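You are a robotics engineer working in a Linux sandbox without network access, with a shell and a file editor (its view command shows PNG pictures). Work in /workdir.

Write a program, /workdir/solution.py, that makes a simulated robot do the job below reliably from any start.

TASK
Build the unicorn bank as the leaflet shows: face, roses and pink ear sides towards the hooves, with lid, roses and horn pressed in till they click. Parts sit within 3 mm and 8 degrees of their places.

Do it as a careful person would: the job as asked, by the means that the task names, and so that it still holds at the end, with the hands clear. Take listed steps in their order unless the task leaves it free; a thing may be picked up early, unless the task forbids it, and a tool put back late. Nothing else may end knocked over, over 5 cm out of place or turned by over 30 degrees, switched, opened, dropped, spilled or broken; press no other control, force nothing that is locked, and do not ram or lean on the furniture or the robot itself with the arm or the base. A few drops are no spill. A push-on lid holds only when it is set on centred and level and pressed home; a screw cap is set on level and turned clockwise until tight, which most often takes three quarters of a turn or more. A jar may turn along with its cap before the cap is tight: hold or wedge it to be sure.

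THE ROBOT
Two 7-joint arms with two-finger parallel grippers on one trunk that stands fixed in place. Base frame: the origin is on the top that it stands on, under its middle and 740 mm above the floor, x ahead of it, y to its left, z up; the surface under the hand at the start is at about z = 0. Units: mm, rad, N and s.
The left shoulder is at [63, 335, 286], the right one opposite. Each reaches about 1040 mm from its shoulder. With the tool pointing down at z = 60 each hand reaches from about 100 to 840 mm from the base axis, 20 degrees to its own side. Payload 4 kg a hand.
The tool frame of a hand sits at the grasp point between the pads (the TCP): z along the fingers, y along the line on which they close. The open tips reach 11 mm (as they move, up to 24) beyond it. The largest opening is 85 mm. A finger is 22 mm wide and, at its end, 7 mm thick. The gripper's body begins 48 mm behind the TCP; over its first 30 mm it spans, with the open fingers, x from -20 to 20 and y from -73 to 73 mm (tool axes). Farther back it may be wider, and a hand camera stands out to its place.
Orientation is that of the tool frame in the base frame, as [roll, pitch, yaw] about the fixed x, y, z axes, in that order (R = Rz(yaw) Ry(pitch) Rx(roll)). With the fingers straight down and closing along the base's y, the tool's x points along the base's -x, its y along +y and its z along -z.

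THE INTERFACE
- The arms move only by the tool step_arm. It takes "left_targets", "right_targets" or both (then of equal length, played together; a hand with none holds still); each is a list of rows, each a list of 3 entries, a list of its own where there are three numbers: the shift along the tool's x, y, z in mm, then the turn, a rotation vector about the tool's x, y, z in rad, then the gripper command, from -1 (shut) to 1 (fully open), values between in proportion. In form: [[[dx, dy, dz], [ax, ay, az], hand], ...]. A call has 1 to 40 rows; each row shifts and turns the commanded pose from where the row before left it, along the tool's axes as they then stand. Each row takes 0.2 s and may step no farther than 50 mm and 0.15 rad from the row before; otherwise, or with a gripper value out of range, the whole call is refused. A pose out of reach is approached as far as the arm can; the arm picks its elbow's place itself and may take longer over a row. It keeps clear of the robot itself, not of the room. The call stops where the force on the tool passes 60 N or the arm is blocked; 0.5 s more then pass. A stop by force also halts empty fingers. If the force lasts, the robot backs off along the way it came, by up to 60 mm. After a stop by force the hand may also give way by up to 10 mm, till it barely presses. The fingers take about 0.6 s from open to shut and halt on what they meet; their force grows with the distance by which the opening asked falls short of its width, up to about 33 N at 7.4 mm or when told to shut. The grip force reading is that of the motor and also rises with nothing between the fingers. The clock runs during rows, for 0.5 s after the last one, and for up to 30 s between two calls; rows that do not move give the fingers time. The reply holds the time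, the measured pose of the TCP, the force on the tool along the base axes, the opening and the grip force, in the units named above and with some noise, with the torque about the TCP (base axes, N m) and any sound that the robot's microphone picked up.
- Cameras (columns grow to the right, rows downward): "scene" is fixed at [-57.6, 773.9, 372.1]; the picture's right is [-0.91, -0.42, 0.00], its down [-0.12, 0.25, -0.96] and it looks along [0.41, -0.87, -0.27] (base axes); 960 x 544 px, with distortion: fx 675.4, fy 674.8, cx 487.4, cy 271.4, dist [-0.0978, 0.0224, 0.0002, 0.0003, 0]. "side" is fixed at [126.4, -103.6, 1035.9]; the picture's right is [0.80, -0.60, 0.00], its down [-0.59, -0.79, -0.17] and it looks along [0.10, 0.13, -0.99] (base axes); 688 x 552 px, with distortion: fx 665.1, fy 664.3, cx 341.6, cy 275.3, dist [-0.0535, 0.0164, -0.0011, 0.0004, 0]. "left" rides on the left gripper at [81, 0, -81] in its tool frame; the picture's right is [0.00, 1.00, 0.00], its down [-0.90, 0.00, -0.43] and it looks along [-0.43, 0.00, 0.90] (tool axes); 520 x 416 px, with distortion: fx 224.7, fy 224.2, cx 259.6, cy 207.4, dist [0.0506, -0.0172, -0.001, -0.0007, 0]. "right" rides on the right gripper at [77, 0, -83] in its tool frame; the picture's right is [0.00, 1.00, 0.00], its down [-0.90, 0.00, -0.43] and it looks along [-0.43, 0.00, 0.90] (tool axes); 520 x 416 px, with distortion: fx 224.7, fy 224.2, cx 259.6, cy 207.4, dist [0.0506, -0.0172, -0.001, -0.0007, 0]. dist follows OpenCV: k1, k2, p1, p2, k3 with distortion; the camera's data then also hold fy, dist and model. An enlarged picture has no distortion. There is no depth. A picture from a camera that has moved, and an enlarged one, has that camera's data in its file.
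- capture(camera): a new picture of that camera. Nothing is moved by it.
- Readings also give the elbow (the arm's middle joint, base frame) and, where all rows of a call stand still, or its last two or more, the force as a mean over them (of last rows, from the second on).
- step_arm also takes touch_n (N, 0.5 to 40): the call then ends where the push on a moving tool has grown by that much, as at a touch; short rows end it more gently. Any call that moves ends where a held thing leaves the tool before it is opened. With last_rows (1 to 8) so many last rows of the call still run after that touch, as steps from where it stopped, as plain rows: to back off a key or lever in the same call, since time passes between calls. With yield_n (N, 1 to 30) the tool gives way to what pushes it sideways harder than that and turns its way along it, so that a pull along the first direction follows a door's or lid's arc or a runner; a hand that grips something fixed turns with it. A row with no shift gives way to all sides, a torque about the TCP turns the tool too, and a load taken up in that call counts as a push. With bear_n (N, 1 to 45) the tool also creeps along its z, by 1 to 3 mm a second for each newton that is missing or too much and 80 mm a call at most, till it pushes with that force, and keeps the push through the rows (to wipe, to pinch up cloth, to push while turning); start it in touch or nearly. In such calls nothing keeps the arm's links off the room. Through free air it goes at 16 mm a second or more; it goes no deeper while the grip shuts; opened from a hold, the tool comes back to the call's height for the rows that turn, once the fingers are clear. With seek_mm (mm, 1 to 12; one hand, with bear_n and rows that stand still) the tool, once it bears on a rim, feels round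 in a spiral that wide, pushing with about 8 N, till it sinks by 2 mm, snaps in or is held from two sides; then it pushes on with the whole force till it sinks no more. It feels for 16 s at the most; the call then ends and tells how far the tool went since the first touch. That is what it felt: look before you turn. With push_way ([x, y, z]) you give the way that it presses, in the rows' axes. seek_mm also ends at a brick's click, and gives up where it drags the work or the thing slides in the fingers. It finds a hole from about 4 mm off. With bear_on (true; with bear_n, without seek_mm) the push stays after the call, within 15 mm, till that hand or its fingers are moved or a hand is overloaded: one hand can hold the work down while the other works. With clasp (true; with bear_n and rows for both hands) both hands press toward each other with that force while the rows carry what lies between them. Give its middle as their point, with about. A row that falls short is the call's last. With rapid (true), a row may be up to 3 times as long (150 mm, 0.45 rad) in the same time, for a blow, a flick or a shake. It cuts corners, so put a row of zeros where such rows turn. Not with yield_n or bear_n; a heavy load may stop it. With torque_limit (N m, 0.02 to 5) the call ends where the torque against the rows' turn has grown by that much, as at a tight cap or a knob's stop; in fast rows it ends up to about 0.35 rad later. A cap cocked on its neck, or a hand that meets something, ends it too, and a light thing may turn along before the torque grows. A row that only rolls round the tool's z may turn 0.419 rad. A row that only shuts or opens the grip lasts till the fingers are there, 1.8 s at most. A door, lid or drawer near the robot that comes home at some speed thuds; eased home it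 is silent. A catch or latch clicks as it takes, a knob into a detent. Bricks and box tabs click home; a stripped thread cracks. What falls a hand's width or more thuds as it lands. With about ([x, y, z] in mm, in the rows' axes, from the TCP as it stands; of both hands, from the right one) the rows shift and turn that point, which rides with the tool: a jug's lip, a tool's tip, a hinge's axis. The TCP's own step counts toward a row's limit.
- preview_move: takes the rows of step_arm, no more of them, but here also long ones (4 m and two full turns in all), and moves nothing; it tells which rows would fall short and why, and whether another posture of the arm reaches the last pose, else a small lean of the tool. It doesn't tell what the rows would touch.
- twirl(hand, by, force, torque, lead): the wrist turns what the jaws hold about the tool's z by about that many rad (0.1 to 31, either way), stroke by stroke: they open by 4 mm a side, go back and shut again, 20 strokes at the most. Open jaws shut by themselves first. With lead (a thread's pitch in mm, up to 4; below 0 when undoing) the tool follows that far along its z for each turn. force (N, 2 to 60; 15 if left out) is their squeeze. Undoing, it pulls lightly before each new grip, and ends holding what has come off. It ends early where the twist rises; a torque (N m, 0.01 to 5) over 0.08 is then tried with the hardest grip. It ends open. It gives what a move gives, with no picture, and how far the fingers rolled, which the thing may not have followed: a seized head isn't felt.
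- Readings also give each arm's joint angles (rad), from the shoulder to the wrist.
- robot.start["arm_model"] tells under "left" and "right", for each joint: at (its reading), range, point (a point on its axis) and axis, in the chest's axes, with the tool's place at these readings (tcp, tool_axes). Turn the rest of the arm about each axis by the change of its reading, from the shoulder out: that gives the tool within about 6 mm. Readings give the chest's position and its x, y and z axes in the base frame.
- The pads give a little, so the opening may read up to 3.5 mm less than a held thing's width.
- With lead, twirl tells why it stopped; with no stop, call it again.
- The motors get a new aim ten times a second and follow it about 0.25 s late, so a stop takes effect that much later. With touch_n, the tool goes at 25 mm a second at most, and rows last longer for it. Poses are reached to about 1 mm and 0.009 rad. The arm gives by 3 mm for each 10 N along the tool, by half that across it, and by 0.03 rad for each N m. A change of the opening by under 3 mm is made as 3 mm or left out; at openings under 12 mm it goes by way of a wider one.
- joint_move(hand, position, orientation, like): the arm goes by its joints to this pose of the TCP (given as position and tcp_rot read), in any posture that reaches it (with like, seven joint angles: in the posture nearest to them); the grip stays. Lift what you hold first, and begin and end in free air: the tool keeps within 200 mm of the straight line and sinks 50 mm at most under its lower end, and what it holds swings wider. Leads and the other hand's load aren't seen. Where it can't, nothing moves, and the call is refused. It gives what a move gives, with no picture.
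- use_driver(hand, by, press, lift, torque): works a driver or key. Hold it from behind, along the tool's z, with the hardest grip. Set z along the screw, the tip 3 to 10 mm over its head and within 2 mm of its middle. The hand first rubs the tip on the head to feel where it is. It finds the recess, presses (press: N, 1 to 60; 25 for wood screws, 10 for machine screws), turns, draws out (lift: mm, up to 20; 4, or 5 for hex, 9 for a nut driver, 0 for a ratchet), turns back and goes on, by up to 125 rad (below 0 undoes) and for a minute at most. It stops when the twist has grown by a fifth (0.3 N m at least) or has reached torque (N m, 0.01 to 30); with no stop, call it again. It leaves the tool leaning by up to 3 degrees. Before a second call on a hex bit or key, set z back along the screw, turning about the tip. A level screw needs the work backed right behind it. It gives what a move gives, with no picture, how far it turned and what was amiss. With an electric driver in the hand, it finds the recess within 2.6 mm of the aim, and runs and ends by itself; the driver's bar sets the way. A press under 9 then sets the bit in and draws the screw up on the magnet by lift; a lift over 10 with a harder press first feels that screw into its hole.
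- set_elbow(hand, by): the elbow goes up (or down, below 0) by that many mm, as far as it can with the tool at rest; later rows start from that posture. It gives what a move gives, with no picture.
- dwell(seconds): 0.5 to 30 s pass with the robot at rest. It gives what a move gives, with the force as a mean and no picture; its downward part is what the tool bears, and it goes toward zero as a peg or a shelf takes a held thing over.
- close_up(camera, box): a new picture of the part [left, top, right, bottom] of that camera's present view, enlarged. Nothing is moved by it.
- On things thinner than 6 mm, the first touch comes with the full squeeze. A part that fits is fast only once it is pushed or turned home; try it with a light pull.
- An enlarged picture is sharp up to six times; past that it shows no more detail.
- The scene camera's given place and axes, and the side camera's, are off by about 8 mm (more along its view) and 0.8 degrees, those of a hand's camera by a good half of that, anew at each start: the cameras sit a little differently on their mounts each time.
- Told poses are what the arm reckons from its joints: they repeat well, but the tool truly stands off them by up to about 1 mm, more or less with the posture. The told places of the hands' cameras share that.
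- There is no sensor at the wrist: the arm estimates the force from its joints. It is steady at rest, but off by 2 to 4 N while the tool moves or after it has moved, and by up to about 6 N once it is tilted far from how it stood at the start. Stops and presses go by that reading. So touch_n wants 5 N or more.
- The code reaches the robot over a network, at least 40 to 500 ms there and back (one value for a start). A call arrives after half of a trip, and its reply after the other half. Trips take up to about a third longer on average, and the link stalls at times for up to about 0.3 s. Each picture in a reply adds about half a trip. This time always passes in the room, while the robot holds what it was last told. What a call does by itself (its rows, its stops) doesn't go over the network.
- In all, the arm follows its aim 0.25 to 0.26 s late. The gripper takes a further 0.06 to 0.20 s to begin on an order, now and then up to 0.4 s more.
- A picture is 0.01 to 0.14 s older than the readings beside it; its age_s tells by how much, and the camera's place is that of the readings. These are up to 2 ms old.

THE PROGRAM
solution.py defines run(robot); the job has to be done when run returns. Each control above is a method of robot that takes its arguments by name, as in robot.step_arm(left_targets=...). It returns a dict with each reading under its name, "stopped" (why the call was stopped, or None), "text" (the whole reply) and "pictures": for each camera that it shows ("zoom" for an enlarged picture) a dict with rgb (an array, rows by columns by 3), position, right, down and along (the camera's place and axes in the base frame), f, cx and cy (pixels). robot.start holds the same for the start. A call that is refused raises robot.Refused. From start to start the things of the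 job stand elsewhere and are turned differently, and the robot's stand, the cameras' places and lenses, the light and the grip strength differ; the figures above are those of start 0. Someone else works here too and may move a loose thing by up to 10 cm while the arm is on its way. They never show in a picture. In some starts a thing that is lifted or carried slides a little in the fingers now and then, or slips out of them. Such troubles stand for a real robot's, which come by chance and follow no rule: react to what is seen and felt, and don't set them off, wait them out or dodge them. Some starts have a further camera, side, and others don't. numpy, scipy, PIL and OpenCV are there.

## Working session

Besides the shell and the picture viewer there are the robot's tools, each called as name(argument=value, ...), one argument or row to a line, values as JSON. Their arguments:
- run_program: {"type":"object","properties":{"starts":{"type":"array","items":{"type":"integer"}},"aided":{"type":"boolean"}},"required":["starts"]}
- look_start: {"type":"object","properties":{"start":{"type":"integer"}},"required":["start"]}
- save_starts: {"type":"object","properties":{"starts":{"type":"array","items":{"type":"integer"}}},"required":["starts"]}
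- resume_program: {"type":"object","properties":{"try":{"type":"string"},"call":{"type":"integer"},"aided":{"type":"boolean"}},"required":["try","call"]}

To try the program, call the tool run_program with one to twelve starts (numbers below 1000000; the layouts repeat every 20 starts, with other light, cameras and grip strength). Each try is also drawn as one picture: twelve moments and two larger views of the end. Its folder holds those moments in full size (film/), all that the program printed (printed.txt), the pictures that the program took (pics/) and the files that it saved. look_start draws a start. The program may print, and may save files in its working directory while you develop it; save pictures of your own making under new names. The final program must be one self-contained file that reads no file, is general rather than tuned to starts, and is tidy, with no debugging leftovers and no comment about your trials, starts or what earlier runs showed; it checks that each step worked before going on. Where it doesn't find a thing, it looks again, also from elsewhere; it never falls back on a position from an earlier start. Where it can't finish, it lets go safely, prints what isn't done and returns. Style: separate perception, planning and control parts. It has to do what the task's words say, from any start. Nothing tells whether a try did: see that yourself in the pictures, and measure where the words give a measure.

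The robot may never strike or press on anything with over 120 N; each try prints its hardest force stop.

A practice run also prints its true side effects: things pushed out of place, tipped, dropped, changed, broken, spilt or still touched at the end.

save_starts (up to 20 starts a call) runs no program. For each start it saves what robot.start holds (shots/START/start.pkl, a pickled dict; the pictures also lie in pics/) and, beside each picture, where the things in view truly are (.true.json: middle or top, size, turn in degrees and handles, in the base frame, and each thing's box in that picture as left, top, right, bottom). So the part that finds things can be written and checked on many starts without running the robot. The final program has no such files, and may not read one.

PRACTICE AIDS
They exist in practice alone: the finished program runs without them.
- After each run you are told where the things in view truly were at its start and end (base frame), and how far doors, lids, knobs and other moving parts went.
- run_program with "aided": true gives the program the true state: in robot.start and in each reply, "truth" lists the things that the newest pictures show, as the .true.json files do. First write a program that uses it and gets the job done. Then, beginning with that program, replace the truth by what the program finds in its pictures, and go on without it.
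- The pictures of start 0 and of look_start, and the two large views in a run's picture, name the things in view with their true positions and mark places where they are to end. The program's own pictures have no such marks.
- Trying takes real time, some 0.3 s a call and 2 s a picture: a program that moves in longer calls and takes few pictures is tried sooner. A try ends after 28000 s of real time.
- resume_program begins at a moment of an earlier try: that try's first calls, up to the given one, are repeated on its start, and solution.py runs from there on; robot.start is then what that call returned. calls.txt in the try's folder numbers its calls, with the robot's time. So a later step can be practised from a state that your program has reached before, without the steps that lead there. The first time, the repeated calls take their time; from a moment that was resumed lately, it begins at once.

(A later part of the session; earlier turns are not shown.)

```bash
cd /workdir && cat src/d_arm.py src/e_routes.py
```

```text
# ======================================================================================
# Planning: the arms' kinematics, and clearance from what stands in the room
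# ======================================================================================

def turns(axis, angles):
    """Rotation matrices about one unit axis, for an array of angles."""
    cross = np.cross(np.eye(3), axis)
    angles = np.asarray(angles)[..., None, None]
    return np.eye(3) + np.sin(angles) * cross + (1 - np.cos(angles)) * (cross @ cross)


def ball_angles(rotations):
    """Both sets of z-y-z angles of each rotation, along a new last but one axis."""
    first = np.arctan2(rotations[..., 1, 2], rotations[..., 0, 2])
    bend = np.arccos(np.clip(rotations[..., 2, 2], -1, 1))
    last = np.arctan2(rotations[..., 2, 1], -rotations[..., 2, 0])
    return wrap(np.stack([np.stack([first, bend, last], -1),
                          np.stack([first + np.pi, -bend, last + np.pi], -1)], -2))


class Arm:
    """An arm's joints.  Postures are solved for a ball shoulder, a hinge and a ball wrist."""

    SWIVELS = np.arange(-75, 76, 15) * DEG      # the elbow's lean from straight up

    def __init__(self, model, chest):
        self.limits = np.array(model["range"])
        self.zero = np.array(model["at"])
        self.points = apply(chest, model["point"])
        self.axes = unit(model["axis"]) @ chest[:3, :3].T
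        self.tool = chest @ frame(np.transpose(model["tool_axes"]), model["tcp"])
        links = self.links(np.zeros(7))
        axes = np.einsum("jab,jb->ja", links[:, :3, :3], self.axes)
        self.upright = np.column_stack([np.cross(axes[1], Z), axes[1], Z])
        self.signs = np.sign([axis @ (axes[1] if j % 2 else Z) for j, axis in enumerate(axes)])
        self.flange = self.upright.T @ (links[6] @ self.tool)[:3, :3]
        self.shoulder = self.points[1]
        self.lengths = norm(np.diff([*self.points[1::2], self.tool[:3, 3]], axis=0))

    def links(self, postures):
        """How each link has moved from the model's posture, as (..., 7, 4, 4)."""
        moved, links = np.eye(4), []
        for point, axis, angle in zip(self.points, self.axes,
                                      np.moveaxis(postures - self.zero, -1, 0)):
            step = np.zeros(np.shape(angle) + (4, 4))
            step[..., :3, :3] = turns(axis, angle)
            step[..., :3, 3] = point - step[..., :3, :3] @ point
            step[..., 3, 3] = 1
            moved = moved @ step
            links.append(moved)
        return np.stack(links, -3)

    def place(self, postures):
        """The tool's poses, and the elbow's and the wrist's places."""
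        links = self.links(postures)
        elbow, wrist = (links[..., j, :3, :] @ np.r_[self.points[j], 1] for j in (3, 5))
        return links[..., 6, :, :] @ self.tool, elbow, wrist

    def postures(self, tools):
        """For n tool poses: postures (n, k, 7), their elbows (n, k, 3) and their slack (n, k).

        Slack is the least distance to a joint's limit, below 0 where there is no such posture.
        """
        upper, fore, hand = self.lengths
        wrists = tools[:, :3, 3] - hand * tools[:, :3, 2]
        span, way = norm(wrists - self.shoulder), unit(wrists - self.shoulder)
        bend = np.arccos(np.clip((span ** 2 - upper ** 2 - fore ** 2) / (2 * upper * fore), -1, 1))
        side = unit(np.cross(Z, way))
        lean = (np.cos(self.SWIVELS)[:, None] * np.cross(way, side)[:, None]
                + np.sin(self.SWIVELS)[:, None] * side[:, None])
        rise = np.arctan2(fore * np.sin(bend), upper + fore * np.cos(bend))[:, None, None]
        along = np.cos(rise) * way[:, None] + np.sin(rise) * lean
        hinge = self.signs[3] * np.cross(lean, way[:, None])
        at_shoulder = self.upright.T @ np.stack([np.cross(hinge, along), hinge, along], -1)
        forearm = at_shoulder @ turns(Y, self.signs[3] * bend)[:, None]
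        at_wrist = (np.swapaxes(forearm, -1, -2)
                    @ (self.upright.T @ tools[:, :3, :3] @ self.flange.T)[:, None])
        postures = np.zeros((len(tools), len(self.SWIVELS), 2, 2, 7))
        postures[..., :3] = ball_angles(at_shoulder)[:, :, :, None] * self.signs[:3]
        postures[..., 3] = bend[:, None, None, None]
        postures[..., 4:] = ball_angles(at_wrist)[:, :, None] * self.signs[4:]
        postures = postures.reshape(len(tools), -1, 7)
        elbows = np.repeat(self.shoulder + upper * along, 4, axis=1)
        return postures, elbows, self.slack(postures)

    def slack(self, postures):
        return np.minimum(postures - self.limits[:, 0], self.limits[:, 1] - postures).min(-1)

    def exact(self, posture, tool):
        """The nearby posture that puts the tool at just that pose."""
        weights = np.array([1, 1, 1, 300, 300, 300])
        for _ in range(4):
            links = self.links(posture)
            axes = np.einsum("jab,jb->ja", links[:, :3, :3], self.axes)
            points = np.einsum("jab,jb->ja", links[:, :3, :3], self.points) + links[:, :3, 3]
            reached = links[6] @ self.tool
            slopes = (np.c_[np.cross(axes, reached[:3, 3] - points), axes] * weights).T
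            posture = posture + slopes.T @ np.linalg.solve(
                slopes @ slopes.T + 400 * np.eye(6), difference(reached, tool) * weights)
        return posture


Solid = namedtuple("Solid", "pose half radius")
Solid.__doc__ = "A box about the pose's origin, grown by the radius in its x-y plane."


def block(width, depth, low, high, at=(0, 0, 0)):
    return Solid(frame(place=np.add(at, Z * (low + high) / 2)),
                 np.array([width, depth, high - low]) / 2, 0.0)


def post(radius, low, high, at=(0, 0, 0)):
    return block(0, 0, low, high, at)._replace(radius=radius)


def placed(pose, solids):
    return [solid._replace(pose=pose @ solid.pose) for solid in solids]


def rod(start, end, radius):
    return placed(axis_frame(start, end - start),
                  [post(radius, -radius, norm(end - start) + radius)])


def boxes_of(solid):
    """The solid's pose, and boxes in it that together cover it."""
    corners = [solid.half + 1.1 * solid.radius * heading(angle * DEG) for angle in (20, 37, 53, 70)]
    return solid.pose, [np.array([-corner, corner]) for corner in corners[:4 if solid.radius else 1]]


PEG_SHAPE = [post(2.75, -PEG_LENGTH, 0)]
BOARD_SHAPE = [block(BOARD_SIZE, BOARD_SIZE, 0, BOARD_TOP)]
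SHAPES = {
    "cup": [post(CUP_FOOT, 0, FOOT_HEIGHT), post(CUP_OUTER, 0, CUP_HEIGHT)]
           + [post(HOOF_RADIUS, 0, HOOF_HEIGHT + 2, hoof) for hoof in HOOVES],
    "sleeve": [post(SLEEVE_OUTER, -SLEEVE_HEIGHT, 0)],
    "lid": [post(LID_RADIUS, -LID_DEPTH, 0), block(*MANE_SIZE[:2], 0, MANE_SIZE[2], MANE_FOOT)],
    "rose": PEG_SHAPE + [post(9.5, 0, 5.5), post(10.5, 5.5, 16)],
    "horn": PEG_SHAPE + [post(10.5, 0, 19), post(9.2, 19, 30), post(7, 30, 44), post(4, 44, 60)],
    "ear": [block(EAR_TAB[0], EAR_THICKNESS, -EAR_TAB[1], 0), block(25, EAR_THICKNESS, 0, 27),
            block(17, EAR_THICKNESS, 27, 41)],
    "board": BOARD_SHAPE,
    "rack": BOARD_SHAPE + [block(*size, 0, RACK_TOP, at) for size, at in RACK_BLOCKS],
    "leaflet": [block(LEAFLET_WIDTH, 130, 0, 100, Y * 130)] + placed(
        frame(turn(X * LEAFLET_SLOPE)),
        [block(LEAFLET_WIDTH + 20, LEAFLET_LENGTH, -40, 4, Y * LEAFLET_LENGTH / 2)]),
}
# The table, the trunk, and the bounds that keep the arms off the walls and the shelf ahead.
TABLE = block(4000, 4000, -200, 0)
SURROUNDINGS = [TABLE, block(195, 90, 0, 135),
                *rod(np.array([32, -7, 0]), np.array([-180, 0, 900]), 30),
                block(4000, 200, 0, 1500, Y * -665), block(200, 4000, 0, 1500, X * 780),
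                block(400, 4000, 595, 690, X * 625), block(400, 4000, 510, 690, X * 730)]

# The gripper behind its fingers, as spheres (x, y, z, radius) with a margin.
HAND_BODY = np.array(
    [(x, y, -70, 22) for x in (-4, 4) for y in (-53, -26, 0, 26, 53)]
    + [(0, y, -92, 26) for y in (-35, 0, 35)] + [(0, 0, z, 46) for z in range(-135, -320, -30)]
    + [(82, 0, -99, 32), (50, 0, -108, 22)] + [(62, y, -153, 25) for y in (-28, 0, 28)]
    + [(-46, y, z, 17) for y in (-9, 9) for z in (-95, -112)], float)


def finger_points(opening):
    """Points on both fingers, as spheres without a radius."""
    counts = [(5, 2, 8), (3, 2, 6), (3, 4, 3)] * 2
    return as_spheres(np.vstack([grid(*map(np.linspace, *box, count))
                                 for box, count in zip(finger_boxes(opening), counts)]))


def as_spheres(points, radius=0.0):
    return np.concatenate([points, np.full_like(points[..., :1], radius)], -1)


def surface_points(solids):
    """A few points on the edges of some solids."""
    ring = circle(1, count=12)
    return np.vstack([apply(solid.pose, np.sign(ring + 1e-3) * solid.half * [1, 1, 0]
                            + ring * solid.radius + Z * side * solid.half[2])
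                      for solid in solids for side in (-1, 0, 1)])


def carried(tools, spheres):
    """Spheres of the tool's frame at each of n tool poses, as (n, m, 4)."""
    moved = np.empty((len(tools), *spheres.shape))
    moved[..., :3] = spheres[:, :3] @ np.swapaxes(tools[:, :3, :3], 1, 2) + tools[:, None, :3, 3]
    moved[..., 3] = spheres[:, 3]
    return moved


def gaps(spheres, solids, enough=40.0):
    """Each sphere's distance from the nearest solid, up to a distance that is enough."""
    points, radii = spheres[..., :3].reshape(-1, 3).astype(np.float32), spheres[..., 3].ravel()
    least = np.full(len(points), enough)
    low, high = points.min(0), points.max(0)
    for solid in solids:
        axes, centre = solid.pose[:3, :3], solid.pose[:3, 3]
        span = np.abs(axes) @ (solid.half + [solid.radius, solid.radius, 0])
        if np.max(np.maximum(low - centre, centre - high) - span) > enough + radii.max():
            continue
        x, y, z = (np.abs((points - np.float32(centre)) @ np.float32(axes))
                   - np.float32(solid.half)).T
        flat = outside(x, y) - solid.radius
        least = np.minimum(least, outside(flat, z) - radii)
    return least.reshape(spheres.shape[:-1])


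def outside(a, b):
    """The signed distance from a corner, given those from its two sides."""
    return np.sqrt(np.maximum(a, 0) ** 2 + np.maximum(b, 0) ** 2) + np.minimum(np.maximum(a, b), 0)


def line_of(start, end, shares, radius):
    """Spheres at some shares of the way between two arrays of points."""
    start, end = np.broadcast_arrays(start, end)
    shares = np.array(shares)[:, None]
    return as_spheres(start[..., None, :] * (1 - shares) + end[..., None, :] * shares, radius)


def limb_spheres(arm, elbows, wrists):
    return np.concatenate([line_of(arm.shoulder, elbows, (0.5, 0.75, 1), 62),
                           line_of(elbows, wrists, (0.25, 0.5, 0.75, 1), 56)], -2)


def column_of(arm):
    return [post(62, 0, arm.shoulder[2] + 55, arm.points[0] * [1, 1, 0])]


def arm_solids(arm, posture):
    """An arm as it stands, for the other one to keep clear of."""
    tool, elbow, wrist = arm.place(posture)
    return (column_of(arm) + rod(arm.shoulder, elbow, 70) + rod(elbow, wrist, 65)
            + placed(tool, [post(62, -320, -100), post(115, -175, -45), post(80, -45, 35)]))


class Room:
    """Where the things were last seen, and which of them are built in."""

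    def __init__(self):
        self.poses = {}
        self.built = ["cup"]

    def solids(self, without=()):
        return SURROUNDINGS + self.things(without)

    def things(self, without=()):
        return [solid for name, pose in self.poses.items() if name not in without
                for solid in placed(pose, SHAPES[kind_of(name)])]

    def seat(self, name):
        """The pose at which a part belongs."""
        if name in SEATS:
            return self.poses["lid"] @ frame(place=SEATS[name])
        return raised(self.poses["cup"], SLEEVE_SEAT if name == "sleeve" else LID_SEAT)

    def filled(self):
        return [name for name in self.built if name in SEATS]

    def move_bank(self, name, pose):
        """Take the whole bank to where one of its parts is seen."""
        motion = levelled(pose) @ inverse(self.poses.setdefault(name, pose))
        self.poses.update({part: motion @ self.poses[part] for part in self.built})
# ======================================================================================
# Planning: where a hand can work, and how it gets there
# ======================================================================================

def hand_costs(tools, opening, solids, lift):
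    """The cost of tight places for a hand that comes straight down on each tool pose."""
    costs = np.zeros(len(tools))
    for spheres, heights, weight in ((HAND_BODY, (0, lift / 2, lift), 4.0),
                                     (finger_points(opening), (0, 5, 12, 24, 45), 2.0)):
        fit = np.isfinite(costs)
        if not fit.any():
            break
        least = np.min([gaps(carried(raised(tools[fit], height), spheres), solids, 10).min(1)
                        for height in heights], axis=0)
        costs[fit] += np.where(least > 0, weight / (np.abs(least) + 0.7), np.inf)
    return costs


def posture_costs(arm, tools, solids, lift):
    """For each tool pose: the postures at that height above it, and what working so costs."""
    costs, ends = np.repeat(0.8 * arm.SWIVELS ** 2, 4), []
    for height in (0, lift):
        poses = raised(tools, height)
        postures, elbows, slack = arm.postures(poses)
        wrists = poses[:, None, :3, 3] - arm.lengths[2] * poses[:, None, :3, 2]
        clear = gaps(limb_spheres(arm, elbows[:, ::4], wrists), solids).min(-1).repeat(4, 1)
        slack = np.minimum(slack, np.minimum(postures[..., 3] - 0.3, np.abs(postures[..., 5])))
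        costs = costs + np.where((slack > 0.06) & (clear > 0),
                                 0.1 / (np.abs(slack) + 1e-3) + 6 / (np.abs(clear) + 10), np.inf)
        ends.append(postures)
    return ends[1], np.where(np.abs(ends[1] - ends[0]).max(-1) < 0.9, costs, np.inf)


def site_costs(arm, tools, opening, solids, lift):
    """What it costs this arm to work at each tool pose; infinite where it can't."""
    costs = posture_costs(arm, tools, solids, lift)[1].min(1)
    fit = np.isfinite(costs)
    if fit.any():
        costs[fit] += hand_costs(tools[fit], opening, solids + column_of(arm), lift)
    return costs


def stride(a, b):
    """How far apart two postures are; a roll of the wrist counts for little."""
    return norm((a - b) * [1, 1.5, 0.7, 1.5, 0.7, 1, 0.3])


class Router:
    """Finds a chain of postures between which an arm can move by its joints."""

    def __init__(self, arm, solids, opening, load):
        self.arm, self.solids = arm, solids
        tips = grid((0,), (-opening / 2 - 5, opening / 2 + 5), (-30, -10, 10))
        self.spheres = np.vstack([HAND_BODY + [0, 0, 0, 8], as_spheres(tips, 30),
                                  as_spheres(np.reshape(load, (-1, 3)), 15)])

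    def clearance(self, postures):
        tools, elbows, wrists = self.arm.place(postures)
        hand = carried(tools, self.spheres)
        upper_arm = line_of(self.arm.shoulder, elbows, np.linspace(0, 1, 7), 55)
        own = norm(hand[:, None, :, :3] - upper_arm[:, :, None, :3]) - hand[:, None, :, 3] - 55
        return np.min([gaps(hand, self.solids + column_of(self.arm)).min(1), own.min((1, 2)),
                       gaps(limb_spheres(self.arm, elbows, wrists), self.solids).min(1)], axis=0)

    def passable(self, a, b):
        """Whether the straight move is clear, or at least no tighter than its ends."""
        postures = np.linspace(a, b, int(np.abs(a - b).max() / 0.05) + 3)
        clear = self.clearance(postures)
        fading = np.minimum(np.linspace(2, 0, len(postures)), 1)
        return np.all(clear > np.minimum(min(clear[0], 0) * fading,
                                         min(clear[-1], 0) * fading[::-1]) - 2)

    def aside_costs(self, start, tools):
        """What it costs to go straight from a posture to each of some tool poses close by."""
        postures, costs = posture_costs(self.arm, tools, self.solids, 0)
        strides = stride(postures, start)
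        costs = np.where(strides < 1.0, 0.5 * costs + strides, np.inf)
        clear = self.clearance(postures[np.arange(len(tools)), costs.argmin(1)])
        return np.where(clear > min(self.clearance(start[None])[0], 0) - 1, costs.min(1), np.inf)

    def detours(self, start, goal):
        """Postures to go by: above and behind the direct way, and in front of the shoulder."""
        direct = np.linspace(start, goal, 4)
        tools = self.arm.place(direct)[0]
        front = self.arm.shoulder * [1, 0.7, 0] + [230, 0, 320]
        stops = [(posture, shifted(tool, shift)) for posture, tool in zip(direct, tools)
                 for shift in ((0, 0, 70), (0, 0, 170), (80, 0, 110), (-70, 0, 10), (-80, 0, 110),
                               (-120, 0, -10), (-150, 0, 60))]
        stops += [(posture, frame(turn(Z * yaw) @ DOWN, front)) for posture in (start, goal)
                  for yaw in np.arange(4) * np.pi / 2]
        postures, _, slack = self.arm.postures(np.array([tool for _, tool in stops]))
        strides = stride(postures, np.array([near for near, _ in stops])[:, None])
        best = np.where(slack > 0.1, strides, np.inf).argmin(1)
        postures = postures[np.arange(len(stops)), best]
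        return postures[(self.arm.slack(postures) > 0.1) & (self.clearance(postures) > 0)]

    def route(self, start, goal):
        """The postures after the start, or None."""
        if self.passable(start, goal):
            return self.in_legs([start, goal])
        nodes = [start, goal, *self.detours(start, goal)]
        queue, reached = [(0.0, 0.0, [0])], set()
        while queue:
            _, length, path = heapq.heappop(queue)
            if path[-1] in reached or len(path) > 1 and not self.passable(nodes[path[-2]],
                                                                          nodes[path[-1]]):
                continue
            if path[-1] == 1:
                return self.in_legs([nodes[index] for index in path])
            reached.add(path[-1])
            for index, node in enumerate(nodes):
                so_far = length + stride(nodes[path[-1]], node) + 0.3
                heapq.heappush(queue, (so_far + stride(node, goal), so_far, path + [index]))
        return None

    def in_legs(self, postures):
        """Halve the moves on which the tool would swing wide or sink."""
        legs = []
        for a, b in zip(postures, postures[1:]):
            places = self.arm.place(np.linspace(a, b, 9))[0][:, :3, 3]
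            swings = norm(places - np.linspace(places[0], places[-1], 9)).max() > 110
            sinks = places[:, 2].min() < places[[0, -1], 2].min() - 25
            legs += self.in_legs([a, (a + b) / 2, b]) if swings or sinks else [b]
        return legs


def routes_to(router, start, tools, costs, opening, lift, near):
    """The best of some tool poses, each with a route to the height above it.

    From there the arm can come straight down on the pose with its fingers at that opening.
    """
    arm, solids = router.arm, router.solids
    postures, working = posture_costs(arm, tools, solids, lift)
    working = working + 0.35 * stride(postures, start)
    costs = costs + working.min(1)
    fit = np.isfinite(costs)
    if fit.any():
        costs[fit] += hand_costs(tools[fit], opening, near + column_of(arm), lift)
    for index in costs.argsort()[:6]:
        for choice in working[index].argsort()[:2]:
            if np.isfinite(costs[index] + working[index, choice]):
                goal = arm.exact(postures[index, choice], raised(tools[index], lift))
                route = router.route(start, goal)
                if route:
                    yield tools[index], route
```

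```bash
cd /workdir && cat src/f_grasps.py src/g_control.py
```

```text
# ======================================================================================
# Planning: viewpoints and grasps
# ======================================================================================

def tilted_tools(yaws, tilts):
    """Tool orientations, by degrees of yaw and of tilt towards the camera's side."""
    return np.array([turn(Z * yaw * DEG) @ turn(Y * tilt * DEG) @ DOWN
                     for yaw in yaws for tilt in tilts])


def upright_tools(place, yaws=range(0, 360, 15)):
    return np.array([frame(rotation, place) for rotation in tilted_tools(yaws, [0])])


def viewpoints(camera, point, span, solids):
    """Tool poses from which the camera has the point that far off, clear of the fingers.

    With them come the directions from the point to the camera, and costs for blocked sight
    and for low fingers.
    """
    mark = camera.mount[:3, 3] + span * unit(Z - 0.2 * X)
    tools = np.array([frame(rotation, point - rotation @ mark)
                      for rotation in tilted_tools(range(0, 360, 20), range(-45, 46, 15))])
    lines = unit((tools @ camera.mount)[:, :3, 3] - point)
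    sight = as_spheres(point + lines[:, None] * np.arange(22, 130, 8)[:, None])
    blocked = np.clip(1 - gaps(sight, solids).min(1) / 12, 0, 1)
    return tools, lines, 4 * blocked + (np.maximum(0, 110 - tools[:, 2, 3]) / 40) ** 2


def crowding(directions, others, least):
    """By how much each direction comes nearer to some others than that angle."""
    return sum(np.maximum(0, least - angle_between(directions, other)) for other in others)


def peeks(camera, hover, points, blockers):
    """Poses beside and above a hovering tool, with costs for what they hide of some points."""
    shifts = grid(range(-120, 121, 40), range(-120, 121, 40), (0, 50, 100))
    tools, costs = np.array([shifted(hover, shift) for shift in shifts]), norm(shifts) / 100
    for index, tool in enumerate(tools):
        eye = (tool @ camera.mount)[:3, 3]
        local = apply(inverse(tool @ camera.mount), points)
        seen = np.all(np.abs(local[:, :2]) < local[:, 2:] * [0.95, 0.75], axis=1)
        for pose, boxes in blockers:
            seen &= ~hidden(eye, points, tool @ pose, boxes)
        steepness = angle_between(eye - points.mean(0), Z)
        costs[index] += 8 * (1 - seen.mean()) + 6 * max(0, steepness - 50 * DEG)
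    return tools, costs


Handling = namedtuple("Handling", "wide tight loose widths entry depths")
Handling.__doc__ = """How a kind of part is handled.

The openings asked for going round it, holding it and letting it go; the range of openings
at which it is held; the height above its seat at which it enters the bank, and the depths at
which it may be let go, the best first.
"""
HANDLING = {
    "sleeve": Handling(30, 0, 22, (1.0, 7), 86.0, (67,)),
    "lid": Handling(24, 3, 22, (3.8, 9), CUP_HEIGHT + LID_DEPTH - LID_SEAT, (6,)),
    "rose": Handling(30, 14, 26, (15, 25), PEG_LENGTH, (7, 5.5, 4)),
    "ear": Handling(18, 0, 14, (1.0, 7), EAR_TAB[1], (10, 7)),
    "horn": Handling(30, 0, 24, (6, 23), PEG_LENGTH, (7, 5.5, 4)),
}
HOVER = 55.0                            # hands come straight down from so high


def pinch(point, pointing, closing, depth, width, offset=0.0):
    """The tool pose at which the pads hold a point, so far from their tips and middles."""
    across = np.cross(closing, pointing)
    return frame(np.column_stack([across, closing, pointing]),
                 point + pointing * (depth - fingertip(width)) - across * offset)


def sleeve_grasps():
    """Pinches on the wall, by preference upright and with a cheek towards the camera."""
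    for angle, side, tilt in grid(np.arange(0, 360, 15) * DEG, (-1, 1), (-20 * DEG, 0, 20 * DEG)):
        closing = side * heading(angle)
        grasp = pinch(47.0 * heading(angle), turn(closing * tilt) @ -Z, closing, 13.0, 4.0)
        camera = apply(grasp, 80 * X) * [1, 1, 0]
        yield grasp, 2 * abs(tilt) + 1.5 * (angle_between(camera, -Y) > 60 * DEG)


def lid_grasps():
    """Pinches on the mane's sides, by preference upright and with the holes in sight."""
    for side, tilt in grid((-1, 1), np.arange(-60, 61, 15) * DEG):
        pointing = turn(X * tilt) @ -Z
        depth = (12.0 - 0.5 * PAD_WIDTH * abs(np.sin(tilt))) / np.cos(tilt)
        grasp = pinch(MANE_FOOT + 15.5 * Z, pointing, side * X, depth, MANE_SIZE[0])
        yield grasp, 1.5 * tilt ** 2 + 0.4 * (grasp[1, 0] > 0)


def ear_grasps():
    """Pinches on the faces, by preference upright."""
    for side, tilt in grid((-1, 1), np.arange(-30, 46, 15) * DEG):
        grasp = pinch(19 * Z, turn(Y * -side * tilt) @ -Z, side * Y, 10.0, EAR_THICKNESS)
        yield grasp, 2 * tilt ** 2


def peg_grasps(kind, slants, sides=(1,)):
    """Pinches across a turned body, slanting in from its top; side 1 has the camera at the peg.

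    The best ones have the body's axis deep between the pads, and low down on the body.
    """
    levels = np.arange(0.0, 32 if kind == "horn" else 15)
    for slant, side, height, reach in grid(slants, sides, levels[1:-1:2], np.arange(-4, 7, 1.5)):
        pointing = turn(Y * -slant * DEG) @ -Z
        grasp = pinch(height * Z + reach * X, pointing, side * Y, 0, 19.0)
        axis = apply(inverse(grasp), levels[:, None] * Z)
        inside = np.minimum(PAD_WIDTH / 2 - np.abs(axis[:, 0]), fingertip(19.0) - axis[:, 2])
        firm = levels[inside > 2.5]
        if len(firm) >= 4:
            yield grasp, 0.1 * max(0, firm[0] - 3) + 0.3 * max(0, 6.5 - inside.max())


def spins(name, step):
    """The turns about its own z that leave a part the same."""
    angles = np.arange(0, 360 if is_turned(name) else 1, step) * DEG
    return np.array([level_frame((0, 0, 0), angle) for angle in angles])


def seatings(room, name, step):
    """The poses at which a part may be let go in the bank, and costs for the shallow ones."""
    handling, poses = HANDLING[kind_of(name)], room.seat(name) @ spins(name, step)
    return (np.vstack([raised(poses, handling.entry - depth) for depth in handling.depths]),
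            np.repeat(0.3 * (handling.depths[0] - np.array(handling.depths)), len(poses)))


def lift_at_bank(name):
    return HOVER + HANDLING[kind_of(name)].depths[0]


def reachable(arm, solids, name, pose, choices):
    """Grasps (n, spins, 4, 4) from a list of (grasp, cost), and their costs where the part is."""
    shapes, costs = map(np.array, zip(*choices))
    spun = spins(name, 12)
    if is_turned(name):
        spun = level_frame((0, 0, 0), np.arctan2(-pose[2, 1], -pose[2, 0])) @ spun
    grasps = spun @ shapes[:, None]
    tools = pose @ grasps
    costs = np.where(tools[..., 2, 2] < -0.4, costs[:, None] + 4 * tools[..., 2, 1] ** 2, np.inf)
    fit = np.isfinite(costs)
    if fit.any():
        costs[fit] += site_costs(arm, tools[fit], HANDLING[kind_of(name)].wide, solids, HOVER)
    return grasps, costs


def flattened(grasps, costs):
    fit = np.isfinite(costs)
    return grasps[fit], costs[fit]


def building_grasps(arm, room, solids, name):
    """The grasps with which an arm can take a part and also set it in, and their costs."""
    choices = {"sleeve": sleeve_grasps(), "lid": lid_grasps(), "ear": ear_grasps(),
               "rose": peg_grasps("rose", (45, 60, 72)),
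               "horn": peg_grasps("horn", (40, 50, 60, 70))}[kind_of(name)]
    grasps, costs = reachable(arm, solids, name, room.poses[name], choices)
    fit = np.isfinite(costs.min(1))
    if fit.any():
        poses, depth_costs = seatings(room, name, 20)
        tools = (poses @ grasps[fit, :1]).reshape(-1, 4, 4)
        at_bank = site_costs(arm, tools, HANDLING[kind_of(name)].loose, solids, lift_at_bank(name))
        costs[fit] += (at_bank.reshape(fit.sum(), -1) + depth_costs).min(1)[:, None]
    return flattened(grasps, costs)


def lying_pose(name):
    """A rose or the horn as it lies on the table, a little above it, with its x pointing down."""
    tilt, height = (102, 13.9) if name == "horn" else (86, 10.7)
    return frame(turn(Y * tilt * DEG), (-EXTENTS[kind_of(name)][0], 0, height))


def shifting_grasps(arm, room, solids, name):
    """The grasps with which an arm can take a rose or the horn to lay it down afresh."""
    shapes, costs = map(np.array, zip(*peg_grasps(kind_of(name), range(60, 136, 15), (1, -1))))
    costs += hand_costs(lying_pose(name) @ shapes, 26, [TABLE], HOVER) + (shapes[:, 2, 0] > 0)
    return flattened(*reachable(arm, solids, name, room.poses[name], zip(shapes, costs)))


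def resting_poses(arm, room, solids, name, grip):
    """Poses on bare table from which an arm can build in a rose or the horn, and their costs."""
    places = grid(range(170, 451, 35), range(-420, 421, 35), (0,))
    free = gaps(as_spheres(places + 10 * Z), room.things([name]), 70)
    way = norm(places - room.poses[name][:3, 3])
    places, costs = places[free > 30], (6 - free * 6 / 70 + way / 150)[free > 30]
    best = costs.argsort()[:40]
    poses = np.array([level_frame(place, yaw * DEG) @ lying_pose(name)
                      for place in places[best] for yaw in range(0, 360, 30)])
    usual = pinch(9 * Z, turn(Y * -60 * DEG) @ -Z, Y, 3, 19.0)
    costs = costs[best].repeat(12) + site_costs(arm, poses @ usual, 30, solids, HOVER)
    pointing = inverse(grip)[:3, 2]
    poses = poses @ level_frame((0, 0, 0), -np.arctan2(pointing[1], pointing[0]))
    lowest = apply(poses[0] @ inverse(grip), finger_points(26)[:, :3])[:, 2].min()
    return raised(poses, max(0, 1 - lowest)), costs


def pressing_tools(room, name):
    """Upright poses at which shut fingertips are just above the spot where a part is pressed."""
    spot = {"lid": (0, -8, 0), "rose": (0, 0, 16), "horn": (0, 0, 59.5)}[kind_of(name)]
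    tools = upright_tools(apply(room.poses[name], spot) + Z * (fingertip(0) + 4))
    return tools @ frame(place=Y * PAD_THICKNESS / 2 * (name == "horn"))


def next_peck(tool, name, misses):
    """The level shift at which to try a seat next, when the part has missed it at these.

    A part is least sure to be where it seems in the plane of the pads, and a round one
    tends to sit a little deep between them.
    """
    closing = unit(tool[:3, 1] * [1, 1, 0])
    steps = grid(np.arange(-7, 7.1, 0.5), np.arange(-4, 4.1, 0.5))
    shifts = steps @ [np.cross(closing, Z), closing]
    likeliest, doubt, play = ((1, 0), (4, 2), 1.3) if is_turned(name) else ((0, 0), (4, 1.6), 1.0)

    def enters(shift):
        return 1 / (1 + (norm(shifts - shift) / play) ** 6)

    belief = (1 + norm((steps - likeliest) / doubt) ** 2) ** -3
    for miss in misses:
        belief *= 1 - 0.95 * enters(miss * [1, 1, 0])
    return max(shifts, key=lambda shift: enters(shift) @ belief)


# ======================================================================================
# Control
# ======================================================================================

class Rig:
    """The robot: its newest readings and its two hands."""

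    def __init__(self, robot):
        self.robot = robot
        self.readings = dict(robot.start)
        self.hands = [Hand(self, side) for side in ("left", "right")]
        self.clicks = 0                 # how many snaps the microphone has picked up

    def call(self, control, **arguments):
        reply = getattr(self.robot, control)(**arguments)
        self.readings.update(reply)
        self.clicks += any(sound in str(reply.get("heard")) for sound in ("snap", "click"))
        return reply


class Hand:
    """One arm with its gripper and its camera."""

    def __init__(self, rig, side):
        self.rig, self.side = rig, side
        start = rig.readings
        chest = frame(np.transpose(start["chest axes"]), start["chest position"])
        self.arm = Arm(start["arm_model"][side], chest)
        self.camera = Camera(start["pictures"][side], self.pose)
        self.aim = self.pose            # the commanded pose, from which rows count
        self.asked = self.opening       # the commanded opening
        self.hover = None               # the height from which the hand has come down
        self.held = None                # the name of the part in the fingers
        self.grip = None                # that part's pose in the tool's frame

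    def reading(self, name):
        return np.array(self.rig.readings[f"{self.side}_{name}"], float)

    @property
    def pose(self):
        return frame(Rotation.from_euler("xyz", self.reading("tcp_rot")).as_matrix(),
                     self.reading("position"))

    @property
    def opening(self):
        return float(self.reading("grip_width"))

    @property
    def force(self):
        return self.reading("wrist_force")

    @property
    def posture(self):
        return self.reading("joint angles")

    @property
    def other(self):
        return next(hand for hand in self.rig.hands if hand is not self)

    def play(self, steps, **options):
        """Run rows of (shift, turn) at the commanded opening."""
        command = float(np.clip(2 * self.asked / MAX_OPENING - 1, -1, 1))
        rows = [[list(map(float, shift)), list(map(float, spin)), command] for shift, spin in steps]
        return self.rig.call("step_arm", **{f"{self.side}_targets": rows}, **options)

    def move(self, goal, pace=30.0, **options):
        """Go straight to a pose by so many mm a row; tells whether nothing stopped the hand."""
        way = difference(self.aim, goal)
        count = int(min(40, max(norm(way[:3]) / pace, norm(way[3:]) / 0.1) + 1))
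        spin = self.aim[:3, :3].T @ way[3:] / count
        steps = [((self.aim[:3, :3] @ turn(spin * row)).T @ way[:3] / count, spin)
                 for row in range(count)]
        reply = self.play(steps, **options)
        self.aim = self.pose if reply["stopped"] else goal
        if "out of reach" in reply["text"]:
            self.swing_to(self.posture, self.pose)
            raise OutOfReach(f"the {self.side} arm came to the end of its reach")
        return not reply["stopped"]

    def shift(self, way, pace=30.0, **options):
        return self.move(shifted(self.aim, way), pace, **options)

    def rest(self, rows=3, **options):
        return self.play([((0, 0, 0), (0, 0, 0))] * rows, **options)

    def set_opening(self, opening):
        if opening != self.asked:
            self.asked = opening
            self.rest(1)

    def swing_to(self, posture, pose=None):
        """Move by the joints; a move that is refused is tried in halves."""
        pose = self.arm.place(posture)[0] if pose is None else pose
        try:
            reply = self.rig.call(
                "joint_move", hand=self.side, position=pose[:3, 3].tolist(), like=posture.tolist(),
                orientation=Rotation.from_matrix(pose[:3, :3]).as_euler("xyz").tolist())
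        except self.rig.robot.Refused:
            if stride(self.posture, posture) < 0.3:
                raise
            self.swing_to((self.posture + posture) / 2)
            return self.swing_to(posture, pose)
        self.aim = self.pose if reply["stopped"] else pose
        if reply["stopped"]:
            raise Trouble(f"the {self.side} arm stopped on its way: {reply['stopped']}")

    def follow(self, route, goal):
        """Go through a chain of postures, the last of which is at the goal."""
        for posture in route[:-1]:
            self.swing_to(posture)
        self.swing_to(route[-1], goal)

    def picture(self, box, of=None):
        """An enlarged picture; what the hand holds blocks it, unless it is a picture of that."""
        reply = self.rig.call("close_up", camera=self.side, box=box)
        blockers = [(hand.pose @ pose, boxes) for hand in self.rig.hands
                    for pose, boxes in hand.blockers(of)]
        return View(reply["pictures"]["zoom"], self.camera, self.pose, blockers)

    def load(self):
        """The solids of the held part, in the tool's frame."""
        return [] if self.held is None else placed(self.grip, SHAPES[kind_of(self.held)])

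    def blockers(self, of=None):
        return [(np.eye(4), finger_boxes(self.opening))] + \
            [boxes_of(solid) for solid in self.load() if of != self.held]

    def look_at(self, point, radius, of=None):
        """A picture of a ball round that point."""
        axes = (self.pose @ self.camera.mount)[:3, :3]
        return self.picture(self.camera.box(self.pose, circle(radius, count=8) @ axes.T + point), of)

    def obstacles(self, room, without=()):
        return room.solids((self.held, *without)) + arm_solids(self.other.arm, self.other.posture)

    def router(self, room):
        load = [] if self.held is None else surface_points(self.load())
        return Router(self.arm, self.obstacles(room), self.opening, load)

    def travel(self, room, tools, costs=0.0, lift=0.0, opening=None, among=()):
        """Go to the height above the best of some tool poses, and return that pose.

        The fingers may come down among the named things.
        """
        router, self.hover = self.router(room), None
        for _ in range(3):
            start = self.posture
            for tool, route in routes_to(router, start, tools, costs, opening or self.opening,
                                         lift, self.obstacles(room, among)):
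                try:
                    self.follow(route, raised(tool, lift))
                    self.hover = self.aim[2, 3]
                    return tool
                except self.rig.robot.Refused:
                    if stride(start, self.posture) > 0.05:
                        break
            else:
                break
        raise OutOfReach(f"no clear way for the {self.side} hand")

    def line_up(self, goal, height, within=0.5):
        """Come down to a height above a pose, and take out what the joints leave off."""
        goal, offset = raised(goal, height), np.zeros(6)
        for _ in range(2):
            if not (self.move(raised(nudged(goal, offset), 8), 10, touch_n=12)
                    and self.shift(-8 * Z, 2.7, touch_n=8)):
                raise Trouble(f"the {self.side} hand met something on its way down")
            error = difference(self.pose, goal)
            if norm(error[:2]) < within and norm(error[3:]) < within / 50:
                break
            offset += error * 0.9

    def leave(self):
        """Go straight back up to where the hand came down from, slowly at first."""
        for most, pace in ((12, 3), (100, 15), (100, 15)):
            if self.hover is not None and self.hover - self.aim[2, 3] > 3:
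                self.shift(min(most, self.hover - self.aim[2, 3]) * Z, pace)
        self.hover = None

    def grips(self, name):
        least, most = HANDLING[kind_of(name)].widths
        return least < self.opening < most
```

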